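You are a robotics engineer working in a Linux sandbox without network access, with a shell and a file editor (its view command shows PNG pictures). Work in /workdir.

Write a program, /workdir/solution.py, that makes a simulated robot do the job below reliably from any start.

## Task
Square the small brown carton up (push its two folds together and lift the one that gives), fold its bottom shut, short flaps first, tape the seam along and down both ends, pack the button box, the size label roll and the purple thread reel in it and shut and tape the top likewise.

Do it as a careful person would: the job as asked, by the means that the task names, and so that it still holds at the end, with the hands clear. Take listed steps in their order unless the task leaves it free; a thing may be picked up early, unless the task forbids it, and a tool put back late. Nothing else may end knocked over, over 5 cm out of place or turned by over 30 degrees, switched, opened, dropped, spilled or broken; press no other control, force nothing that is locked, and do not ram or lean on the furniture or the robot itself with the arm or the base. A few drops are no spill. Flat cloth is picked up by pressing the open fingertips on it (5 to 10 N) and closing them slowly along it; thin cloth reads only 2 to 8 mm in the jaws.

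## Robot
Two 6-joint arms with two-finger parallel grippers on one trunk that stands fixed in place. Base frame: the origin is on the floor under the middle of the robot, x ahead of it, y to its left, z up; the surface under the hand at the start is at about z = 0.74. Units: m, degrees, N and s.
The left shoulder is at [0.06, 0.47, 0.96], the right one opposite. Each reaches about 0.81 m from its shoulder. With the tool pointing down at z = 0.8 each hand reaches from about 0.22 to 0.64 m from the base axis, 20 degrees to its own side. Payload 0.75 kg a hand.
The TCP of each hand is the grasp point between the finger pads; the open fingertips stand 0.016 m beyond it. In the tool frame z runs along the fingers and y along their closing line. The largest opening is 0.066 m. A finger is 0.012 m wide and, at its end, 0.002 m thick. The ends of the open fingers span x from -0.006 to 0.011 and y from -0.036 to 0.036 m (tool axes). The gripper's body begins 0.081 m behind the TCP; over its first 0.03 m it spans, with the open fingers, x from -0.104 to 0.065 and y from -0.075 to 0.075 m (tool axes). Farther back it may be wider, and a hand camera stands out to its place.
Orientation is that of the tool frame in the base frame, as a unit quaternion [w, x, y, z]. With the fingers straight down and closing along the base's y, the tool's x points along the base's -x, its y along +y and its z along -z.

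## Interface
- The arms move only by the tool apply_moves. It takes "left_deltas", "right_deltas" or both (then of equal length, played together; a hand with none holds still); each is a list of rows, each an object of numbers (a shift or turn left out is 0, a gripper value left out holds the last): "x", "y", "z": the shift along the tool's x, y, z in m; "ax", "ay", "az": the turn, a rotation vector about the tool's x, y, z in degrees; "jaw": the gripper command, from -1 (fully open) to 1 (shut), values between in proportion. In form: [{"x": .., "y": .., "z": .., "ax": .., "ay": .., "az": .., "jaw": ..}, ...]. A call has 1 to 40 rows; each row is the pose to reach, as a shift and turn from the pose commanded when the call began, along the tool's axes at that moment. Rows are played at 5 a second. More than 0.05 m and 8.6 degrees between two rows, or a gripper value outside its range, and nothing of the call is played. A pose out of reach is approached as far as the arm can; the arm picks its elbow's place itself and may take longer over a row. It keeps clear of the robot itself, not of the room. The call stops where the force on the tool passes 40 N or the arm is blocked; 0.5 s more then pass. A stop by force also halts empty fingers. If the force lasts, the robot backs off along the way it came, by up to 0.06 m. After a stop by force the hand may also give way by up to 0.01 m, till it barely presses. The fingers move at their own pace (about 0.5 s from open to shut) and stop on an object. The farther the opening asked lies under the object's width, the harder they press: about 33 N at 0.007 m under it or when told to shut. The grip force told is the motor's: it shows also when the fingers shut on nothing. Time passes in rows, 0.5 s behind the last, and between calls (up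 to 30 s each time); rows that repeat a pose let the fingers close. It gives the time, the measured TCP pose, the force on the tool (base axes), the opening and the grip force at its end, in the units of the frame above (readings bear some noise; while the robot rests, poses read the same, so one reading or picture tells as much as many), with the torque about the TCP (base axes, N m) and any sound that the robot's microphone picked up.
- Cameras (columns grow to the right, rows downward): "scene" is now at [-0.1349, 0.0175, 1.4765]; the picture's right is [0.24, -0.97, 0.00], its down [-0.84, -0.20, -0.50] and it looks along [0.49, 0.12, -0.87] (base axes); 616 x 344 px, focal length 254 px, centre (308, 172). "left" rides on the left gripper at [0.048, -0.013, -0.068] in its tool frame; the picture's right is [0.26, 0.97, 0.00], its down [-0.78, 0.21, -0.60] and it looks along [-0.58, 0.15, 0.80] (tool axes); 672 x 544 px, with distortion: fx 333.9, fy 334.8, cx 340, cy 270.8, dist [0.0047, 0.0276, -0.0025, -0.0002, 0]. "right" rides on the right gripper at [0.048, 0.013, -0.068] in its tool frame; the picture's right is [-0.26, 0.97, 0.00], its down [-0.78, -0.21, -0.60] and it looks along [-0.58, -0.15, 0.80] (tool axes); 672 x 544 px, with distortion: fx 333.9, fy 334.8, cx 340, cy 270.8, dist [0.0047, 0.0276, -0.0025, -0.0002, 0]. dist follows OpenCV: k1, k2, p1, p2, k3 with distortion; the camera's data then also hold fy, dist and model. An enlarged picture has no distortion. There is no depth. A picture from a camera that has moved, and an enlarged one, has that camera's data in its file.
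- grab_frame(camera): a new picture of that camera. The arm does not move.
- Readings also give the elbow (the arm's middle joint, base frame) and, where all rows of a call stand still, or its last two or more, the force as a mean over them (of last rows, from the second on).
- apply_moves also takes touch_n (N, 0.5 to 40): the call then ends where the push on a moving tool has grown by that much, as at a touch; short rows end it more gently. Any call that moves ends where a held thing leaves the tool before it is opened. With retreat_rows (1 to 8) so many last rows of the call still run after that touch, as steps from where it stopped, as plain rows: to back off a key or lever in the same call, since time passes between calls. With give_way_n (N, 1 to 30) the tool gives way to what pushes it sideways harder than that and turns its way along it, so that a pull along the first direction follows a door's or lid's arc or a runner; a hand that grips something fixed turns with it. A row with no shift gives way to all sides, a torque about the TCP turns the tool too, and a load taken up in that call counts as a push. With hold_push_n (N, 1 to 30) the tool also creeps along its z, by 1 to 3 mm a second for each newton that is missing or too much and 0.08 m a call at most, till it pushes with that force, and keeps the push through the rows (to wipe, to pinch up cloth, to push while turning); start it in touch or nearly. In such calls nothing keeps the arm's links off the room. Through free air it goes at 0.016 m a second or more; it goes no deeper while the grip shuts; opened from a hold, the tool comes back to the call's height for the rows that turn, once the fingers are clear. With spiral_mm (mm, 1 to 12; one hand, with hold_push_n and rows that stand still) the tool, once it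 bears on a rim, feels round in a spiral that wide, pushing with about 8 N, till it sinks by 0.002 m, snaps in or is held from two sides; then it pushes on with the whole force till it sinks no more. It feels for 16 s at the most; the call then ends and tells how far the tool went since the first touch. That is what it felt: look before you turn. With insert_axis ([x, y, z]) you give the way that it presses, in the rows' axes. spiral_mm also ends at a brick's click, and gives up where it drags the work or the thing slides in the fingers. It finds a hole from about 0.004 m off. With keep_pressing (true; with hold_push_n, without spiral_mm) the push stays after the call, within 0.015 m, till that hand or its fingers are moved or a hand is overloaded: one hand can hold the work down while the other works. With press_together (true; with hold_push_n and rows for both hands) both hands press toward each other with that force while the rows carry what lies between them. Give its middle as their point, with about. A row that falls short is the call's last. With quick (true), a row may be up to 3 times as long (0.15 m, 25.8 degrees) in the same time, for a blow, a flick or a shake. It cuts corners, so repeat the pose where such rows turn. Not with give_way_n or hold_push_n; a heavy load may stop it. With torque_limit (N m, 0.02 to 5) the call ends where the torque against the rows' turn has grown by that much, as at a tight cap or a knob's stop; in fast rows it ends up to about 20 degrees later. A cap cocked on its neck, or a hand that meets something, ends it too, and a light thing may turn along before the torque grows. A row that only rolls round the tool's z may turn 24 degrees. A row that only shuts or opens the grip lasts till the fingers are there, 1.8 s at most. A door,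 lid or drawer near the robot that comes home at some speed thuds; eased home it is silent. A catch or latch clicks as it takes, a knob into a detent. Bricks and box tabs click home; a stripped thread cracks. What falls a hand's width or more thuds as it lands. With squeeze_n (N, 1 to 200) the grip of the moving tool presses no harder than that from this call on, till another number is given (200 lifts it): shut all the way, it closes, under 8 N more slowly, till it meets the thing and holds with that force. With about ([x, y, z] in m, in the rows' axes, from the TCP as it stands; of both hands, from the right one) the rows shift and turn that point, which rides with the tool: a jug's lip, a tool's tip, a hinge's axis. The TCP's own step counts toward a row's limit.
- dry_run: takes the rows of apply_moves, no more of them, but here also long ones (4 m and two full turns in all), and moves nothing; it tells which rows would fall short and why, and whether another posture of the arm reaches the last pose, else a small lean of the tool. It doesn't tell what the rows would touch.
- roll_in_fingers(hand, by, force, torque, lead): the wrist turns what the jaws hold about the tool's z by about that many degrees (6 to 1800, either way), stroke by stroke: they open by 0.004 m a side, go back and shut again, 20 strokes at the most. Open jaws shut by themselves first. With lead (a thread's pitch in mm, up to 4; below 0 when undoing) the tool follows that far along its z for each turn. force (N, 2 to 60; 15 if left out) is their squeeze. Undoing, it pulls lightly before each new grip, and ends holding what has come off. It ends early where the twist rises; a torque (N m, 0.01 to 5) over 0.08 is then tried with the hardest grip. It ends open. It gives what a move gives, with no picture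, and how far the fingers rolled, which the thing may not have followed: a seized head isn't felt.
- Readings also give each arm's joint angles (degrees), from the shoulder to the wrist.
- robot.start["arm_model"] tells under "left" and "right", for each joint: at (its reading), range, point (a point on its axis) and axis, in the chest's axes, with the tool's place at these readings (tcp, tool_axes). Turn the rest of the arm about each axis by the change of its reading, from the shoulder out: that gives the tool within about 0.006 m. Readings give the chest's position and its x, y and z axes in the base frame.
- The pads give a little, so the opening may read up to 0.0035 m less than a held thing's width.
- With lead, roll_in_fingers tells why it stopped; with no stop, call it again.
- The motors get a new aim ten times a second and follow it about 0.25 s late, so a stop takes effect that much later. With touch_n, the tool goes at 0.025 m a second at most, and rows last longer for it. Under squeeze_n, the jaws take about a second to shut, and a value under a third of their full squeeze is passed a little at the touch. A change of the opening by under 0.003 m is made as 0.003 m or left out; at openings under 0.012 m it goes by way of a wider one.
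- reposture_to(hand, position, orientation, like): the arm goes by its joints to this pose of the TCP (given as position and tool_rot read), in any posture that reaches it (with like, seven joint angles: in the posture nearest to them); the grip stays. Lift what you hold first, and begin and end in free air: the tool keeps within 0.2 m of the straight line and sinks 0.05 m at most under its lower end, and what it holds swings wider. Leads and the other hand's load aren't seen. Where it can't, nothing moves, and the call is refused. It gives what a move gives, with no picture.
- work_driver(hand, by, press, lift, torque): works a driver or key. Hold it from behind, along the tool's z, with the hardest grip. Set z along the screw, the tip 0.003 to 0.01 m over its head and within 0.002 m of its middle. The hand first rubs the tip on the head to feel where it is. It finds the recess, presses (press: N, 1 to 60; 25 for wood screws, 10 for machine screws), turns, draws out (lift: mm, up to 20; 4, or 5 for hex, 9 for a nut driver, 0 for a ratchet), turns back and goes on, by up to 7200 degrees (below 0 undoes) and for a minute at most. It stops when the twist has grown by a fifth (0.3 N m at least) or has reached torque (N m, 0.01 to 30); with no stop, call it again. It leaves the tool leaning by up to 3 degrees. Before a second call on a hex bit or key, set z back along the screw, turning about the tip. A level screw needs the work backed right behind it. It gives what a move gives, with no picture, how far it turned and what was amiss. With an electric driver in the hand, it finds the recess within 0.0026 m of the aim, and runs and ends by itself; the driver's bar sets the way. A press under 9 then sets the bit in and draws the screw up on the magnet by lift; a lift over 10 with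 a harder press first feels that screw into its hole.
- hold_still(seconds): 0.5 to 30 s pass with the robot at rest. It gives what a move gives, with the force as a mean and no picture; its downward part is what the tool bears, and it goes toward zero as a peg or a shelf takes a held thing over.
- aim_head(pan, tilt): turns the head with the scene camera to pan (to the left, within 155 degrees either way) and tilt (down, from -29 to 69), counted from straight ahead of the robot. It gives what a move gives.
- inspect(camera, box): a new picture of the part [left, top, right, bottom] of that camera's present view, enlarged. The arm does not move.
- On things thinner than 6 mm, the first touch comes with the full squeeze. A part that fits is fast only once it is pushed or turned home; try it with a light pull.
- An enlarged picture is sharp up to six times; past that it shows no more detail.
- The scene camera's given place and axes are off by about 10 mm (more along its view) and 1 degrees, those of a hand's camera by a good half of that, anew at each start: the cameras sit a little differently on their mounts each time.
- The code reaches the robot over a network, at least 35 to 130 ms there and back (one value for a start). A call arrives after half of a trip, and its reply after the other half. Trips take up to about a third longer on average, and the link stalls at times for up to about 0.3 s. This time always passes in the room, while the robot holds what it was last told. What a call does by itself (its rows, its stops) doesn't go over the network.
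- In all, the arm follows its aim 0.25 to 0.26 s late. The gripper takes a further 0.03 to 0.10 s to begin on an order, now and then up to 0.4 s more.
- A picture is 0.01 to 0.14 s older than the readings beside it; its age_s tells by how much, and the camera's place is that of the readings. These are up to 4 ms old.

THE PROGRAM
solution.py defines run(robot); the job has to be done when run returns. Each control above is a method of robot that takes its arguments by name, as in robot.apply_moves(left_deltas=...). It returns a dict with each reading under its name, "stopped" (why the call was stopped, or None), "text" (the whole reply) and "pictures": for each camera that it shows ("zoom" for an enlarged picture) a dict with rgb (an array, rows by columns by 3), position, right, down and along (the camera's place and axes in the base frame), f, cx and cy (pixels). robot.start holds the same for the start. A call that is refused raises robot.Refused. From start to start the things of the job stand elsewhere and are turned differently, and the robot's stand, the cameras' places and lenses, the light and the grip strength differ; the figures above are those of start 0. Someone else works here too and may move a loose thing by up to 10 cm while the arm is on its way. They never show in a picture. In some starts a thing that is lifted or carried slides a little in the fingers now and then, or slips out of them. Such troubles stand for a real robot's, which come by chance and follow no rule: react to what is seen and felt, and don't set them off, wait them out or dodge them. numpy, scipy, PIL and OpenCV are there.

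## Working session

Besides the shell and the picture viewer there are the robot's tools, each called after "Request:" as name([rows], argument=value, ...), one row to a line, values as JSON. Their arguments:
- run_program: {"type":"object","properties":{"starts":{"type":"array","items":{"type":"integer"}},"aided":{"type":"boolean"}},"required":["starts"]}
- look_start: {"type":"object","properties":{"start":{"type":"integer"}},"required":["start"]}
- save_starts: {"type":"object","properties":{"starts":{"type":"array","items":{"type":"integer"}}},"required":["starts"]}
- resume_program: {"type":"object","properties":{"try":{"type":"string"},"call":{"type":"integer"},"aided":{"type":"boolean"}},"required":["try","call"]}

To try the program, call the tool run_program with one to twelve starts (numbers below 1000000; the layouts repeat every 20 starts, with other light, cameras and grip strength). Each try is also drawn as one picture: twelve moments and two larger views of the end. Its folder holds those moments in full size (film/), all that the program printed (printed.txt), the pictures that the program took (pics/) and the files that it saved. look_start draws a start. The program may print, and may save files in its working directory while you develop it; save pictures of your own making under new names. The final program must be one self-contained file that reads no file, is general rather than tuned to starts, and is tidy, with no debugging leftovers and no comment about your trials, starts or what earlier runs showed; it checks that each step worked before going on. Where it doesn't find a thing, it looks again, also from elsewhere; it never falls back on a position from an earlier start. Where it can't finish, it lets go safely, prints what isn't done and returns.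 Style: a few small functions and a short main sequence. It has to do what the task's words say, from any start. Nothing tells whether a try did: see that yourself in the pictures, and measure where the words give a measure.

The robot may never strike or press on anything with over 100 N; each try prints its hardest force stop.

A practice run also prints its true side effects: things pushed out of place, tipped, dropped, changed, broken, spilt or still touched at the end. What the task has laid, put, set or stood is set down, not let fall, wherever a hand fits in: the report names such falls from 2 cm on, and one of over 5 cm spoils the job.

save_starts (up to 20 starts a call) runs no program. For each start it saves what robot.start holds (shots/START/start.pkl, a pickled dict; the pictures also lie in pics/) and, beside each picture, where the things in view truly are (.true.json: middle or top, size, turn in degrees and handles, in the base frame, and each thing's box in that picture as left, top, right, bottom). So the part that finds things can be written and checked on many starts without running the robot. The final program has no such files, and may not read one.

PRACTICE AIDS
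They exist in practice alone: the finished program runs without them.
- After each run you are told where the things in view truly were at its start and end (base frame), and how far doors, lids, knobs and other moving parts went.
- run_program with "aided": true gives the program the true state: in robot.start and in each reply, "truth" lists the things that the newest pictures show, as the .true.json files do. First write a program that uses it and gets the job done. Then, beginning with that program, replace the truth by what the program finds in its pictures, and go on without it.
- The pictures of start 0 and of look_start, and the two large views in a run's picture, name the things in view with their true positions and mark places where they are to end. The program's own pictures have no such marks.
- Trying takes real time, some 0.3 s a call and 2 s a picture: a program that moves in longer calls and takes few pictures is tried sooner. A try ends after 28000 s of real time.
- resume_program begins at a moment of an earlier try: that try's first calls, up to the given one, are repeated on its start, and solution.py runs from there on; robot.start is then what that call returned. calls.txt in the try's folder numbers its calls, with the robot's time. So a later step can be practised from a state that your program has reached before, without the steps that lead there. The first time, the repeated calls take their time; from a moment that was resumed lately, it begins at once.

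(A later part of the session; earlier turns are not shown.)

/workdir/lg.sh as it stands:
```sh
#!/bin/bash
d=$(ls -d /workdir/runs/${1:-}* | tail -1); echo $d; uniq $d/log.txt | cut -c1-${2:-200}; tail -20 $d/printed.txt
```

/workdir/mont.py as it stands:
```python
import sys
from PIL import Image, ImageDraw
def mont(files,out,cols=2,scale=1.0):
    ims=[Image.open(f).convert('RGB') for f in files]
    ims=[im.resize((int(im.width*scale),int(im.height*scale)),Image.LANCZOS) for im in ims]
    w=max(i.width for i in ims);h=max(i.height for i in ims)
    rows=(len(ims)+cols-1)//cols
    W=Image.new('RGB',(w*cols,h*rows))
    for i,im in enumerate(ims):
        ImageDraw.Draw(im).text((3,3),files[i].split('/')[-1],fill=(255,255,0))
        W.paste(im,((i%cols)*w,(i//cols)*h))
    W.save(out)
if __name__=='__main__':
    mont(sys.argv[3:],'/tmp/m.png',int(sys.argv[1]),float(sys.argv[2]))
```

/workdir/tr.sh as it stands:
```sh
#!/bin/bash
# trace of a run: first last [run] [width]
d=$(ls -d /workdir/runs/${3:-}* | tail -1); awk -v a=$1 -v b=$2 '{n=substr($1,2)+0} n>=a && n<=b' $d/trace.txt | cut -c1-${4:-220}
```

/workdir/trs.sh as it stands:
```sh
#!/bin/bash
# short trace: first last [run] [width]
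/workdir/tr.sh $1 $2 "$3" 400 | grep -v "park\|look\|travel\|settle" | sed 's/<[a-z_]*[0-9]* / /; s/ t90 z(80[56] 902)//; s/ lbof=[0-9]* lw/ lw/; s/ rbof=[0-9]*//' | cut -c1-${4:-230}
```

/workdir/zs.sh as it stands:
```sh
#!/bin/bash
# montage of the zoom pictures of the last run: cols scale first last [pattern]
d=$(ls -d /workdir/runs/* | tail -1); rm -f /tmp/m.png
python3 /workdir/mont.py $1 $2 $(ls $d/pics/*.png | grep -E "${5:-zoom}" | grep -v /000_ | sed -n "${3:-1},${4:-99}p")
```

Request:
resume_program(try="061_start6", call=229, aided=true)

```text
start 6: the program ran to its end; ended at 790 s after 76 calls; force stops 0; side effects: none; picture: runs/070_start6/film.png
truly, at the start (base frame, m): small brown carton middle [0.477, -0.115, 0.742], turned -90.0 degrees; button box middle [0.369, 0.05, 0.756], turned -152.0 degrees; small brown carton inside top [0.435, -0.115, 0.808], turned -90.0 degrees; size label roll middle [0.498, 0.131, 0.755], turned 73.0 degrees; purple thread reel middle [0.507, 0.04, 0.769], turned -40.0 degrees; small brown carton left bottom flap middle [0.4, -0.085, 0.748], turned to 0.0 degrees (shut 90.0, open 0.0); small brown carton front bottom flap middle [0.396, -0.115, 0.742], turned to 0.0 degrees (shut 90.0, open 0.0); small brown carton back bottom flap middle [0.396, -0.245, 0.75], turned to 0.0 degrees (shut 90.0, open 0.0); green thumb knob middle [0.449, 0.21, 0.757], turned -90.0 degrees; small brown carton left wall middle [0.477, -0.085, 0.748], turned to 2.0 degrees (shut 90.0, open 0.0); blue thumb knob middle [0.501, 0.21, 0.757], turned -90.0 degrees; tension spring middle [0.449, 0.26, 0.757], turned -90.0 degrees; small brown carton back wall middle [0.477, -0.245, 0.75], turned to 178.0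 degrees (shut 90.0, open 0.0); tension spring middle [0.501, 0.26, 0.757], turned -90.0 degrees; yellow thumb knob middle [0.553, 0.21, 0.757], turned -90.0 degrees; spring peg board middle [0.527, 0.235, 0.747], turned -90.0 degrees
truly, at the end (base frame, m): small brown carton middle [0.394, -0.204, 0.854], turned -30.0 degrees; button box middle [0.369, 0.05, 0.756], turned -152.0 degrees; small brown carton inside top [0.428, -0.146, 0.896], turned -30.0 degrees; size label roll middle [0.498, 0.131, 0.755], turned 73.0 degrees; purple thread reel middle [0.507, 0.04, 0.769], turned -40.0 degrees; tension spring middle [0.449, 0.26, 0.757], turned -90.0 degrees; eyelet bar middle [0.462, 0.44, 0.75], turned -88.0 degrees; green thumb knob middle [0.449, 0.21, 0.757], turned -90.0 degrees; blue thumb knob middle [0.501, 0.21, 0.757], turned -90.0 degrees; small brown carton front bottom flap middle [0.411, -0.175, 0.903], turned to 89.0 degrees (shut 90.0, open 0.0); red tape gun middle [0.53, -0.456, 0.769], turned 11.0 degrees; spring peg board middle [0.527, 0.235, 0.747], turned -90.0 degrees; yellow t-shirt middle [0.536, -0.707, 0.763], its own corners (two of the hem, then the upper outer ends) [[0.447, -0.727, 0.742], [0.517, -0.786, 0.755], [0.591, -0.795, 0.751], [0.501, -0.606, 0.741]], the middle of its top edge [0.643, -0.74, 0.754], 24% lying open
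truly, parts that move: small brown carton left bottom flap turns from 90 (shut) to 0 (open) degrees: 0 at the start, 0 to 90.3 on the way, 89.9 at the end; small brown carton front bottom flap turns from 90 (shut) to 0 (open) degrees: 0 at the start, 0 to 89.1 on the way, 89 at the end; small brown carton back bottom flap turns from 90 (shut) to 0 (open) degrees: 0 at the start, 0 to 90.4 on the way, 90.3 at the end; small brown carton left wall turns from 90 (shut) to 0 (open) degrees: 2 at the start, 2 to 87.7 on the way, 87.7 at the end; small brown carton back wall turns from 90 (shut) to 0 (open) degrees: 178 at the start, 92.3 to 178 on the way, 92.3 at the end; small brown carton right bottom flap turns from 90 (shut) to 0 (open) degrees: 88.4 at the start, 88.4 to 90.1 on the way, 89.9 at the end; small brown carton right top flap turns from 90 (shut) to 0 (open) degrees: -1.1 at the start, -1.1 to -1 on the way, -1 at the end; small brown carton front top flap turns from 90 (shut) to 0 (open) degrees: 1 at the start, 0.7 to 1.3 on the way, 1.2 at the end
```

```bash
cd /workdir && ./lg.sh | grep "grip\|box\|STOP\|SHORT\|rror" | cut -c1-150; ./trs.sh 246 310 "" 170 | sed 's/roll[0-9]* //; s/ || .* HEARD/ HEARD/'; ./zs.sh 3 0.8 5 14
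```

```text
    grip [  0.011 -16.219] 0.9753440366972477
    box #248 (408 -130) yaw -31.8 angle 84.4 flaps [43. 53.] err (-1 1) 0.2 true angle 87.7
#246 t648 see_grip1110 |R (438 -330 1037) e(-5 0 -11) F(-7 -1 -4) w22 ROLLER est(113 -177 -42) true(109 -134 -30)
#250 t653 hold_down1157 |L (402 -37 960) e(-3 2 -12) F(-6 8 0) w66
#252 t656 hold_down1159 |L (366 -103 968) e(1 0 -4) F(-7 11 0) w66
#253 t661 hold_down1160 |L (368 -112 910) e(3 -8 30) F(2 -4 16) w66 || (371 -186 854) y-32 babof=90 fbof=88 lw=88
#254 t666 |R (567 -211 979) e(-2 -3 -22) F(18 5 -3) w22 ROLLER est(123 -9 -80) true(119 -12 -79)
#257 t670 |R (554 -191 997) e(19 -14 -5) F(20 2 -3) w22 ROLLER est(106 1 -64) true(111 -2 -66) || (371 -185 854) y-32 babof=90 fbof=88 lw=88
#258 t674 |R (552 -190 1051) e(18 -12 -3) F(-10 -8 -11) w22 ROLLER est(104 2 -11) true(113 -1 -13) HEARD rip, rip
#259 t678 |R (522 -171 1075) e(10 1 10) F(13 4 7) w22 ROLLER est(67 6 13) true(57 -1 15) HEARD rip, rip
#260 t682 |R (467 -138 1075) e(11 1 10) F(11 4 5) w22 ROLLER est(2 5 13) true(-6 -3 15) HEARD rip, rip
#262 t685 let_up1164 |L (363 -104 924) e(-2 -1 -8) F(0 -1 -6) w66
#263 t686 let_up1165 |L (414 -25 928) e(1 1 -4) F(9 -10 -3) w66
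#264 t687 let_up1166 |L (416 -25 966) e(3 2 -6) F(1 0 -6) w66
#265 t691 |R (411 -102 1085) e(9 3 12) F(8 6 7) w22 ROLLER est(-15 6 15) true(-22 -6 16) HEARD rip
#267 t695 hold_down1157 |L (486 -92 912) e(-4 0 -15) F(2 -1 3) w0
#271 t699 hold_down1159 |L (455 -146 926) e(-1 1 -1) F(-13 13 3) w0
#272 t702 hold_down1160 |L (457 -152 909) e(2 -5 29) F(-5 4 13) w0
#274 t706 |R (369 -77 1084) e(9 1 12) F(4 0 1) w22 ROLLER est(-77 5 15) true(-84 -6 15) HEARD rip, rip
#275 t707 |R (354 -68 1081) e(9 1 9) F(4 2 0) w22 ROLLER est(-94 4 13) true(-101 -9 12)
#277 t714 |R (258 -7 1051) e(-1 9 3) F(0 -5 -3) w22 ROLLER est(-102 6 9) true(-110 -4 -1) HEARD rip
#278 t715 |R (254 -5 1049) e(-2 9 2) F(-2 -7 -4) w22 ROLLER est(-102 5 9) true(-111 -5 -1)
#279 t718 |R (227 12 1046) e(7 4 -1) F(1 -11 -6) w22 ROLLER est(-132 4 7) true(-142 -7 -4)
#280 t720 |R (229 10 1019) e(5 4 0) F(-1 0 0) w22 ROLLER est(-130 3 -20) true(-137 -8 -30)
#281 t723 |R (256 -8 1017) e(-9 11 0) F(-5 15 -3) w23 ROLLER est(-100 4 -24) true(-113 -10 -36) HEARD snap
#282 t725 |R (256 -7 981) e(-8 12 5) F(-4 1 2) w23 ROLLER est(-104 7 -58) true(-116 -3 -72) || (374 -189 854) y-32 babof=90 fbof=89 lw=88
#284 t732 |R (284 -23 1004) e(-10 14 9) F(-3 13 0) w23 ROLLER est(-142 7 -64) true(-160 -5 -68)
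#285 t734 let_up1164 |L (454 -147 926) e(-1 0 -6) F(6 -6 -4) w0 || (392 -202 854) y-31 babof=90 fbof=89 lw=88
#286 t736 let_up1165 |L (506 -69 926) e(3 2 -6) F(19 -15 -1) w0
#287 t737 let_up1166 |L (506 -69 965) e(4 2 -7) F(2 -1 -5) w0 || (393 -203 854) y-31 babof=90 fbof=89 lw=88
#290 t746 |R (269 -12 1124) e(6 6 -1) F(-3 -11 -10) w23 ROLLER est(-156 9 60) true(-172 3 52) || (394 -204 854) y-30 babof=90 fbof=89 lw=88
#291 t750 put_gun_b1144 |R (427 -465 1126) e(6 4 1) F(-6 3 -8) w23 ROLLER est(204 -254 61) true(192 -255 59)
#297 t770 put_gun_b1147 |R (502 -477 755) e(3 1 4) F(-4 0 3) w22
#298 t772 grip234 |R (503 -477 756) e(4 1 5) F(-3 -1 2) w66
#299 t774 put_gun_b1150 |R (503 -476 833) e(4 2 7) F(7 0 -5) w66
#305 t790 wait278
```

View /tmp/m.png

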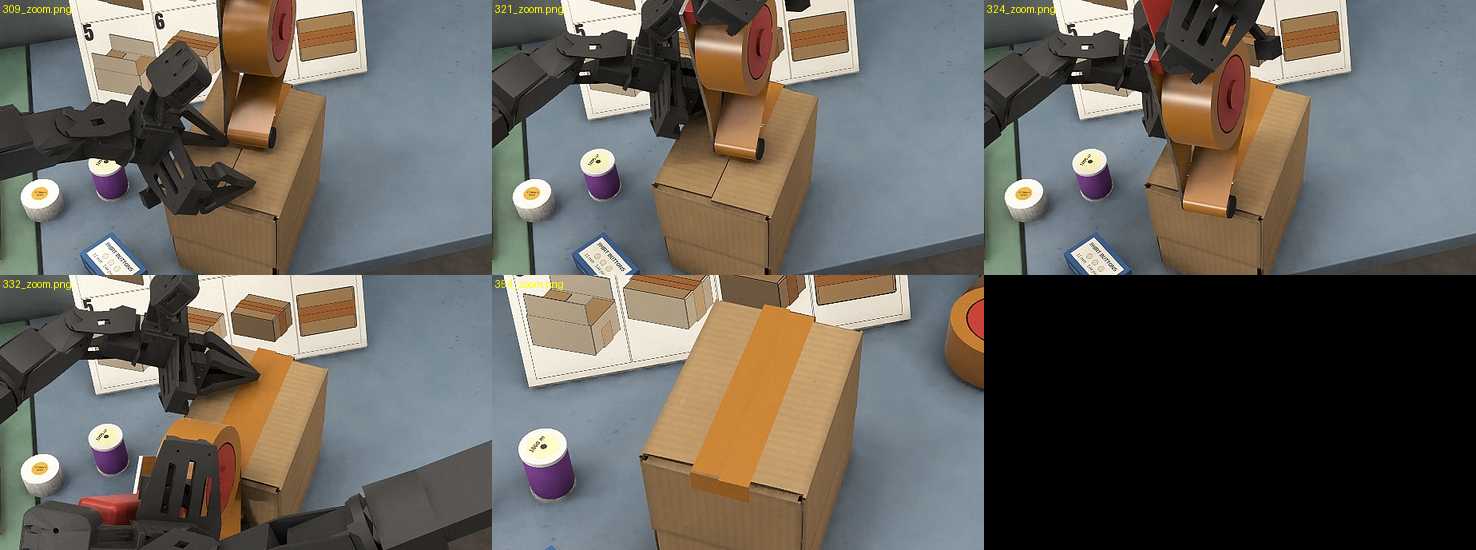

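```bash
cd /workdir && ls && wc -l src/*.py
```

```text
build.sh
dev
fake.py
fake2.py
heard.py
lg.sh
lib.py
mk.sh
mont.py
ortho.py
pics
runs
shots
solution.py
src
start0
t
tr.sh
trs.sh
zs.sh
  351 src/a_arm.py
  300 src/b_see.py
  137 src/c_cal.py
  190 src/d_square.py
  258 src/e_shut.py
 1236 total
```

```bash
cd /workdir && cat src/a_arm.py
```

```text
"""Squares up a flat carton, tapes its bottom, packs three things in it and tapes it shut.

All poses are those of the fingertips, in the base frame: (position, tool axes, jaw opening).
The scene camera and the arms' joint offsets are calibrated against each other at the start.
"""
from dataclasses import dataclass, replace
from itertools import product

import cv2
import numpy as np
from scipy.optimize import least_squares, minimize
from scipy.spatial.transform import Rotation

X, Y, Z = np.eye(3)
TABLE = 0.74
DECK_EDGE, DECK_TOP = 0.176, 0.845
OPEN, SHUT = 0.066, 0.0
TCP_TO_TIP = 0.016


class Failed(Exception):
    """A step that could not be done."""


# ---------------------------------------------------------------- geometry

def sin(degrees):
    return np.sin(np.radians(degrees))


def cos(degrees):
    return np.cos(np.radians(degrees))


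def norm(vector):
    return float(np.linalg.norm(vector))


def unit(vector):
    return np.asarray(vector, float) / norm(vector)


def heading(yaw):
    return np.array([cos(yaw), sin(yaw), 0.0])


def yaw_of(vector):
    return float(np.degrees(np.arctan2(vector[1], vector[0])))


def wrap(angle, period=360):
    return (angle + period / 2) % period - period / 2


def at_height(point, z):
    return np.array([point[0], point[1], z], float)


def rot(axis, degrees):
    return Rotation.from_rotvec(unit(axis) * np.radians(degrees)).as_matrix()


def turn_between(first, second):
    """The rotation vector, in degrees and in the axes of the first, that leads to the second."""
    return np.degrees(Rotation.from_matrix(first.T @ second).as_rotvec())


def frame(fingers, closing):
    """Tool axes with the fingers along a direction and the closing line as near to another as can be."""
    z = unit(fingers)
    y = unit(closing - z * (z @ closing))
    return np.column_stack([np.cross(y, z), y, z])


def aim(yaw, pitch):
    """Tool axes with the fingers toward yaw, pitched down, the closing line level and the big camera on top."""
    return frame(cos(pitch) * heading(yaw) - sin(pitch) * Z, heading(yaw + 90))


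def cuboid(xs, ys, zs):
    return np.array(list(product(xs, ys, zs)), float)


def cylinder(radius, heights, x=0.0, y=0.0):
    return np.array([[x + radius * cos(a), y + radius * sin(a), z] for z in heights for a in range(0, 360, 15)])


HAND_HULL = np.vstack([cuboid((-0.006, 0.006), (-0.002, 0.002), (0,)),
                       cuboid((-0.028, 0.028), (-0.075, 0.075), (-0.097, -0.116)),
                       cuboid((0.065,), (-0.028, 0.028), (-0.084, -0.116)),
                       cuboid((-0.11,), (-0.035, 0.035), (-0.116, -0.156))])


# ---------------------------------------------------------------- arms

class Arm:
    """One arm: its kinematics, the pose that it is meant to have and the pose that it was last sent."""
    UPPER, FORE, HAND, KINK, REACH = 0.30594, 0.3, 0.21575, 11.25, 0.602
    LIMITS = np.array([[-175, 175], [-104, 70], [2, 178], [-175, 175], [8, 126], [-175, 175]], float)
    FRICTION = np.array([0.18, 0.62, 0.4, 0.2, 0.15, 0.22])
    DROOP = np.array([0, 0.5, 0, 0, 0, 0])
    ELBOW_FLEX = 3.5

    def __init__(self, rig, name):
        self.rig, self.name = rig, name
        self.side = 1 if name == 'left' else -1
        self.shoulder = np.array([0.06, 0.47 * self.side, 0.96])
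        self.offsets = np.zeros(6)
        self.hull = HAND_HULL
        self.jaw = OPEN
        self.adopt()

    def links(self, q):
        """The level direction of the arm's plane, and the forearm's axes."""
        out = heading(-self.side * q[0])
        fore, across = sin(q[1] + q[2]) * out + cos(q[1] + q[2]) * Z, np.cross(Z, out)
        return out, np.column_stack([np.cross(across, fore), across, fore])

    def forward(self, q):
        out, fore = self.links(q)
        wrist = [-self.side * q[3], q[4], -self.side * q[5]]
        axes = fore @ Rotation.from_euler('ZYZ', wrist, degrees=True).as_matrix()
        elbow = self.shoulder + self.UPPER * (sin(q[1] + self.KINK) * out + cos(q[1] + self.KINK) * Z)
        return elbow + self.FORE * fore[:, 2] + self.HAND * axes[:, 2], axes

    def inverse(self, p, R, near=None):
        """Joint angles for a pose, or for the nearest one in reach; without near, the wrist is not flipped."""
        d = p - self.HAND * R[:, 2] - self.shoulder
        span = min(norm(d), self.REACH)
        slope = np.degrees(np.arctan2(np.hypot(d[0], d[1]), d[2]))
        upper, fore = (np.degrees(np.arccos((a * a + span * span - b * b) / (2 * a * span)))
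                       for a, b in ((self.UPPER, self.FORE), (self.FORE, self.UPPER)))
        arm = [-self.side * yaw_of(d), slope - upper - self.KINK, upper + fore + self.KINK]
        M = self.links(arm)[1].T @ R
        q = np.array([*arm, -self.side * yaw_of(M[:, 2]), np.degrees(np.arccos(np.clip(M[2, 2], -1, 1))),
                      -self.side * yaw_of(M[2] * [-1, 1, 0])])
        if near is None:
            return q
        flipped = q * [1, 1, 1, 1, -1, 1] + [0, 0, 0, 180, 0, 180]
        return near + min((wrap(k - near) for k in (q, flipped)), key=norm)

    def error(self, q):
        """By how much the true joint angles exceed their readings."""
        out, fore = self.links(q)
        lever = out @ (self.FORE * fore[:, 2] + self.HAND * self.forward(q)[1][:, 2])
        return self.offsets + [0, 0, self.ELBOW_FLEX * (lever - 0.36), 0, 0, 0]

    def margin(self, poses):
        """How easily a path is followed: the least room, in degrees or mm, to a joint limit or to full stretch."""
        q = np.degrees(np.unwrap(np.radians([self.inverse(p, R) for p, R, *_ in poses]), axis=0))
        stretch = max(norm(p - self.HAND * R[:, 2] - self.shoulder) for p, R, *_ in poses)
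        return min((q - self.LIMITS[:, 0]).min(), (self.LIMITS[:, 1] - q).min(), 1000 * (self.REACH - stretch))

    def lowest(self, p, R):
        return p[2] + (self.hull @ R[2]).min()

    def deck_room(self, p, R):
        """How far the hand keeps off the robot's deck, as the robot itself reckons it."""
        q = self.inverse(p, R)
        p, R = self.forward(q - self.error(q))
        corners = p + self.hull @ R.T
        return np.maximum(corners[:, 0] - DECK_EDGE, corners[:, 2] - DECK_TOP).min()

    def reading(self, name):
        return self.rig.last[f'{self.name}_{name}']

    def read_joints(self):
        w, x, y, z = self.reading('tool_rot')
        R = Rotation.from_quat([x, y, z, w]).as_matrix()
        coarse = np.delete(self.reading('joint angles'), 2)
        return self.inverse(np.array(self.reading('position')) + TCP_TO_TIP * R[:, 2], R, coarse)

    def measured(self):
        """The pose that the hand truly has."""
        q = self.read_joints()
        return self.forward(q + self.error(q))

    def where(self, point=(0, 0, 0)):
        p, R = self.measured()
        return p + R @ point

    def raw(self, q):
        """The TCP pose that the motors read at these motor angles."""
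        p, R = self.forward(q)
        return p - TCP_TO_TIP * R[:, 2], R

    def adopt(self):
        """Takes the measured pose as the one meant, as the robot does after a stop."""
        q = self.read_joints()
        self.q, self.sent = q + self.error(q), self.raw(q)
        self.p, self.R = self.forward(self.q)
        self.bias, self.sliding, self.in_step = np.zeros(3), np.zeros(6), False

    def command(self, p, R, jaw):
        """Makes a pose the one meant and gives what to send for it, allowing for offsets, droop and friction."""
        q = self.inverse(p + self.bias, R, self.q)
        self.sliding = np.clip(self.sliding + (q - self.q) / 0.08, -1, 1)
        self.p, self.R, self.jaw, self.q = p, R, jaw, q
        motor = q - self.error(q) - self.DROOP + self.FRICTION * self.sliding
        motor[2] = max(motor[2], 18.0)
        return self.raw(motor)

    def row(self, start, pose, jaw):
        values = (*(start[1].T @ (pose[0] - start[0])), *turn_between(start[1], pose[1]), 1 - 2 * jaw / OPEN)
        return dict(zip(('x', 'y', 'z', 'ax', 'ay', 'az', 'jaw'), map(float, values)))

    def move(self, p=None, R=None, jaw=None, **options):
        return self.rig.move({self: [(p, R, jaw)]}, **options)

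    def shift(self, by, **options):
        return self.move(self.p + by, **options)

    def follow(self, path, **options):
        return self.rig.move({self: path}, **options)

    def creep(self, points):
        """Goes through points that lie close together, correcting its aim at each."""
        for p in points:
            self.move(p, step=0.003)
            self.bias = self.bias + 0.8 * (self.p - self.where())

    def feel(self):
        """Lowers the hand till it touches, twice at the same height, and gives that height."""
        for _ in range(4):
            height = self.p[2]
            if not self.shift(-0.03 * Z, step=0.003, touch_n=12) and self.p[2] > height - 0.002:
                return self.p[2]
        raise Failed('nothing was felt under the hand')

    def grip(self, jaw, slowly=False):
        """Sets the opening; slowly, in steps from the present width."""
        width = self.reading('width')
        steps = max(1, int(abs(jaw - width) / 0.005)) if slowly else 1
        if not self.follow([(None, None, float(w)) for w in np.linspace(min(width, OPEN), jaw, steps + 1)[1:].clip(0, OPEN)]):
            self.move(jaw=jaw)


def fill_in(arm, path):
    """The way points of a path, behind the arm's present pose, with what is left out kept from before."""
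    poses = [(arm.p, arm.R, arm.jaw)]
    for point in path:
        point = tuple(point) + (None,) * (3 - len(point))
        poses.append(tuple(old if new is None else new for new, old in zip(point, poses[-1])))
    return poses


def subdivide(paths, step, turn):
    """Cuts the arms' paths alike into rows that shift and turn no more than step and turn."""
    full = {arm: fill_in(arm, path) for arm, path in paths.items()}
    rows = {arm: [] for arm in paths}
    for k in range(len(next(iter(paths.values())))):
        legs = {arm: (poses[k + 1][0] - poses[k][0], turn_between(poses[k][1], poses[k + 1][1])) for arm, poses in full.items()}
        count = int(max(max(norm(d) / step, norm(r) / turn) for d, r in legs.values()) + 0.999) or 1
        for arm, (d, r) in legs.items():
            (p, R, _), jaw = full[arm][k], full[arm][k + 1][2]
            rows[arm] += [(p + d * t, R @ Rotation.from_rotvec(np.radians(r) * t).as_matrix(), jaw)
                          for t in np.arange(1, count + 1) / count]
    return rows


class Rig:
    """The robot: both arms, the scene camera and what was heard."""
    PARK = {'left': np.array([0.27, 0.36, 1.06]), 'right': np.array([0.27, -0.54, 1.06])}

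    def __init__(self, robot):
        self.robot, self.last, self.heard = robot, robot.start, ''
        self.left, self.right = Arm(self, 'left'), Arm(self, 'right')
        self.camera_error, self.colour_gain, self.scene = np.zeros(6), np.ones(3), robot.start['pictures']['scene']

    def call(self, name, **arguments):
        reply = getattr(self.robot, name)(**arguments)
        if 'left_position' in reply:
            self.last = reply
        self.heard += str(reply.get('heard') or '')
        return reply

    def wait(self, seconds):
        self.call('hold_still', seconds=seconds)

    def move(self, paths, step=0.03, turn=5.5, **options):
        """Plays {arm: [pose, ...]} for one arm or both together; tells whether it ran to its end."""
        rows = subdivide(paths, step, turn)
        for first in range(0, len(next(iter(rows.values()))), 28):
            deltas = {}
            for arm, poses in rows.items():
                start = arm.sent
                deltas[f'{arm.name}_deltas'] = []
                for p, R, jaw in poses[first:first + 28]:
                    arm.sent = arm.command(p, R, jaw)
                    deltas[f'{arm.name}_deltas'].append(arm.row(start, arm.sent, jaw))
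            reply = self.call('apply_moves', **deltas, **options)
            if reply['stopped'] or 'out of reach' in reply['text']:
                for arm in rows:
                    arm.adopt()
                return False
        return True

    def settle(self, *arms, point=(0, 0, 0), within=0.0015):
        """Corrects the aim of hands in free air till they stand where they are meant to."""
        for _ in range(4):
            misses = {arm: arm.p + arm.R @ point - arm.where(point) for arm in arms}
            misses = {arm: miss for arm, miss in misses.items() if norm(miss) > within}
            if not misses:
                return
            for arm, miss in misses.items():
                arm.bias = arm.bias + 0.8 * miss * min(1, 0.015 / norm(miss))
            self.move({arm: [()] for arm in misses})

    def travel(self, goals):
        """Goes by the joints to {arm: pose} through free air, no lower than the lower end."""
        ends = {arm: arm.inverse(*goal[:2]) for arm, goal in goals.items()}
        count = 1 + int(max(np.abs(q - arm.q).max() for arm, q in ends.items()) / 4)
        paths = {}
        for arm, q in ends.items():
            poses = [arm.forward(k) for k in np.linspace(arm.q, q, count + 1)]
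            floor = min(arm.lowest(*poses[0]), arm.lowest(*poses[-1]))
            paths[arm] = [(p + max(0, floor - arm.lowest(p, R)) * Z, R, *goals[arm][2:]) for p, R in poses[1:]]
            arm.bias = np.zeros(3)
        if not self.move(paths):
            raise Failed('an arm was held up on its way')

    def park(self, *arms, clear=0.99):
        """Lifts the hands to a clear height and takes them out of the camera's view."""
        self.move({arm: [(arm.p + max(0, min(0.14, clear - arm.lowest(arm.p, arm.R))) * Z,)] for arm in arms})
        self.travel({arm: (self.PARK[arm.name], aim(-40 * arm.side, 75)) for arm in arms})
        for arm in arms:
            if not arm.in_step:
                x, y, z, w = map(float, Rotation.from_matrix(arm.sent[1]).as_quat())
                self.call('reposture_to', hand=arm.name, position=arm.sent[0].tolist(), orientation=[w, x, y, z],
                          like=np.insert(arm.q, 2, 0).tolist())
                arm.in_step = True

    def turn_head(self, pan):
        """Turns the head, and with it the camera's error."""
        self.call('aim_head', pan=pan, tilt=52)
        pictures = self.scene, self.call('grab_frame', camera='scene')['pictures']['scene']
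        before, after = (np.array([picture[k] for k in ('right', 'down', 'along')]) for picture in pictures)
        self.scene, self.camera_error = pictures[1], (self.camera_error.reshape(2, 3) @ before.T @ after).ravel()

    def overview(self, pan):
        self.turn_head(pan)
        return self.look(at_height(0.56 * heading(pan) - 0.1 * X, TABLE), 0.5)

    def look(self, point, half_width):
        """An enlarged picture of the scene round a point."""
        whole = View(self.scene, self.camera_error, self.colour_gain)
        half = whole.f * half_width / norm(point - whole.origin) * np.array([1, 0.56])
        middle = np.clip(whole.project(point), half, whole.val.shape[::-1] - half)
        box = [int(k) for k in (*(middle - half), *(middle + half))]
        return View(self.call('inspect', camera='scene', box=box)['pictures']['zoom'], self.camera_error, self.colour_gain)
```

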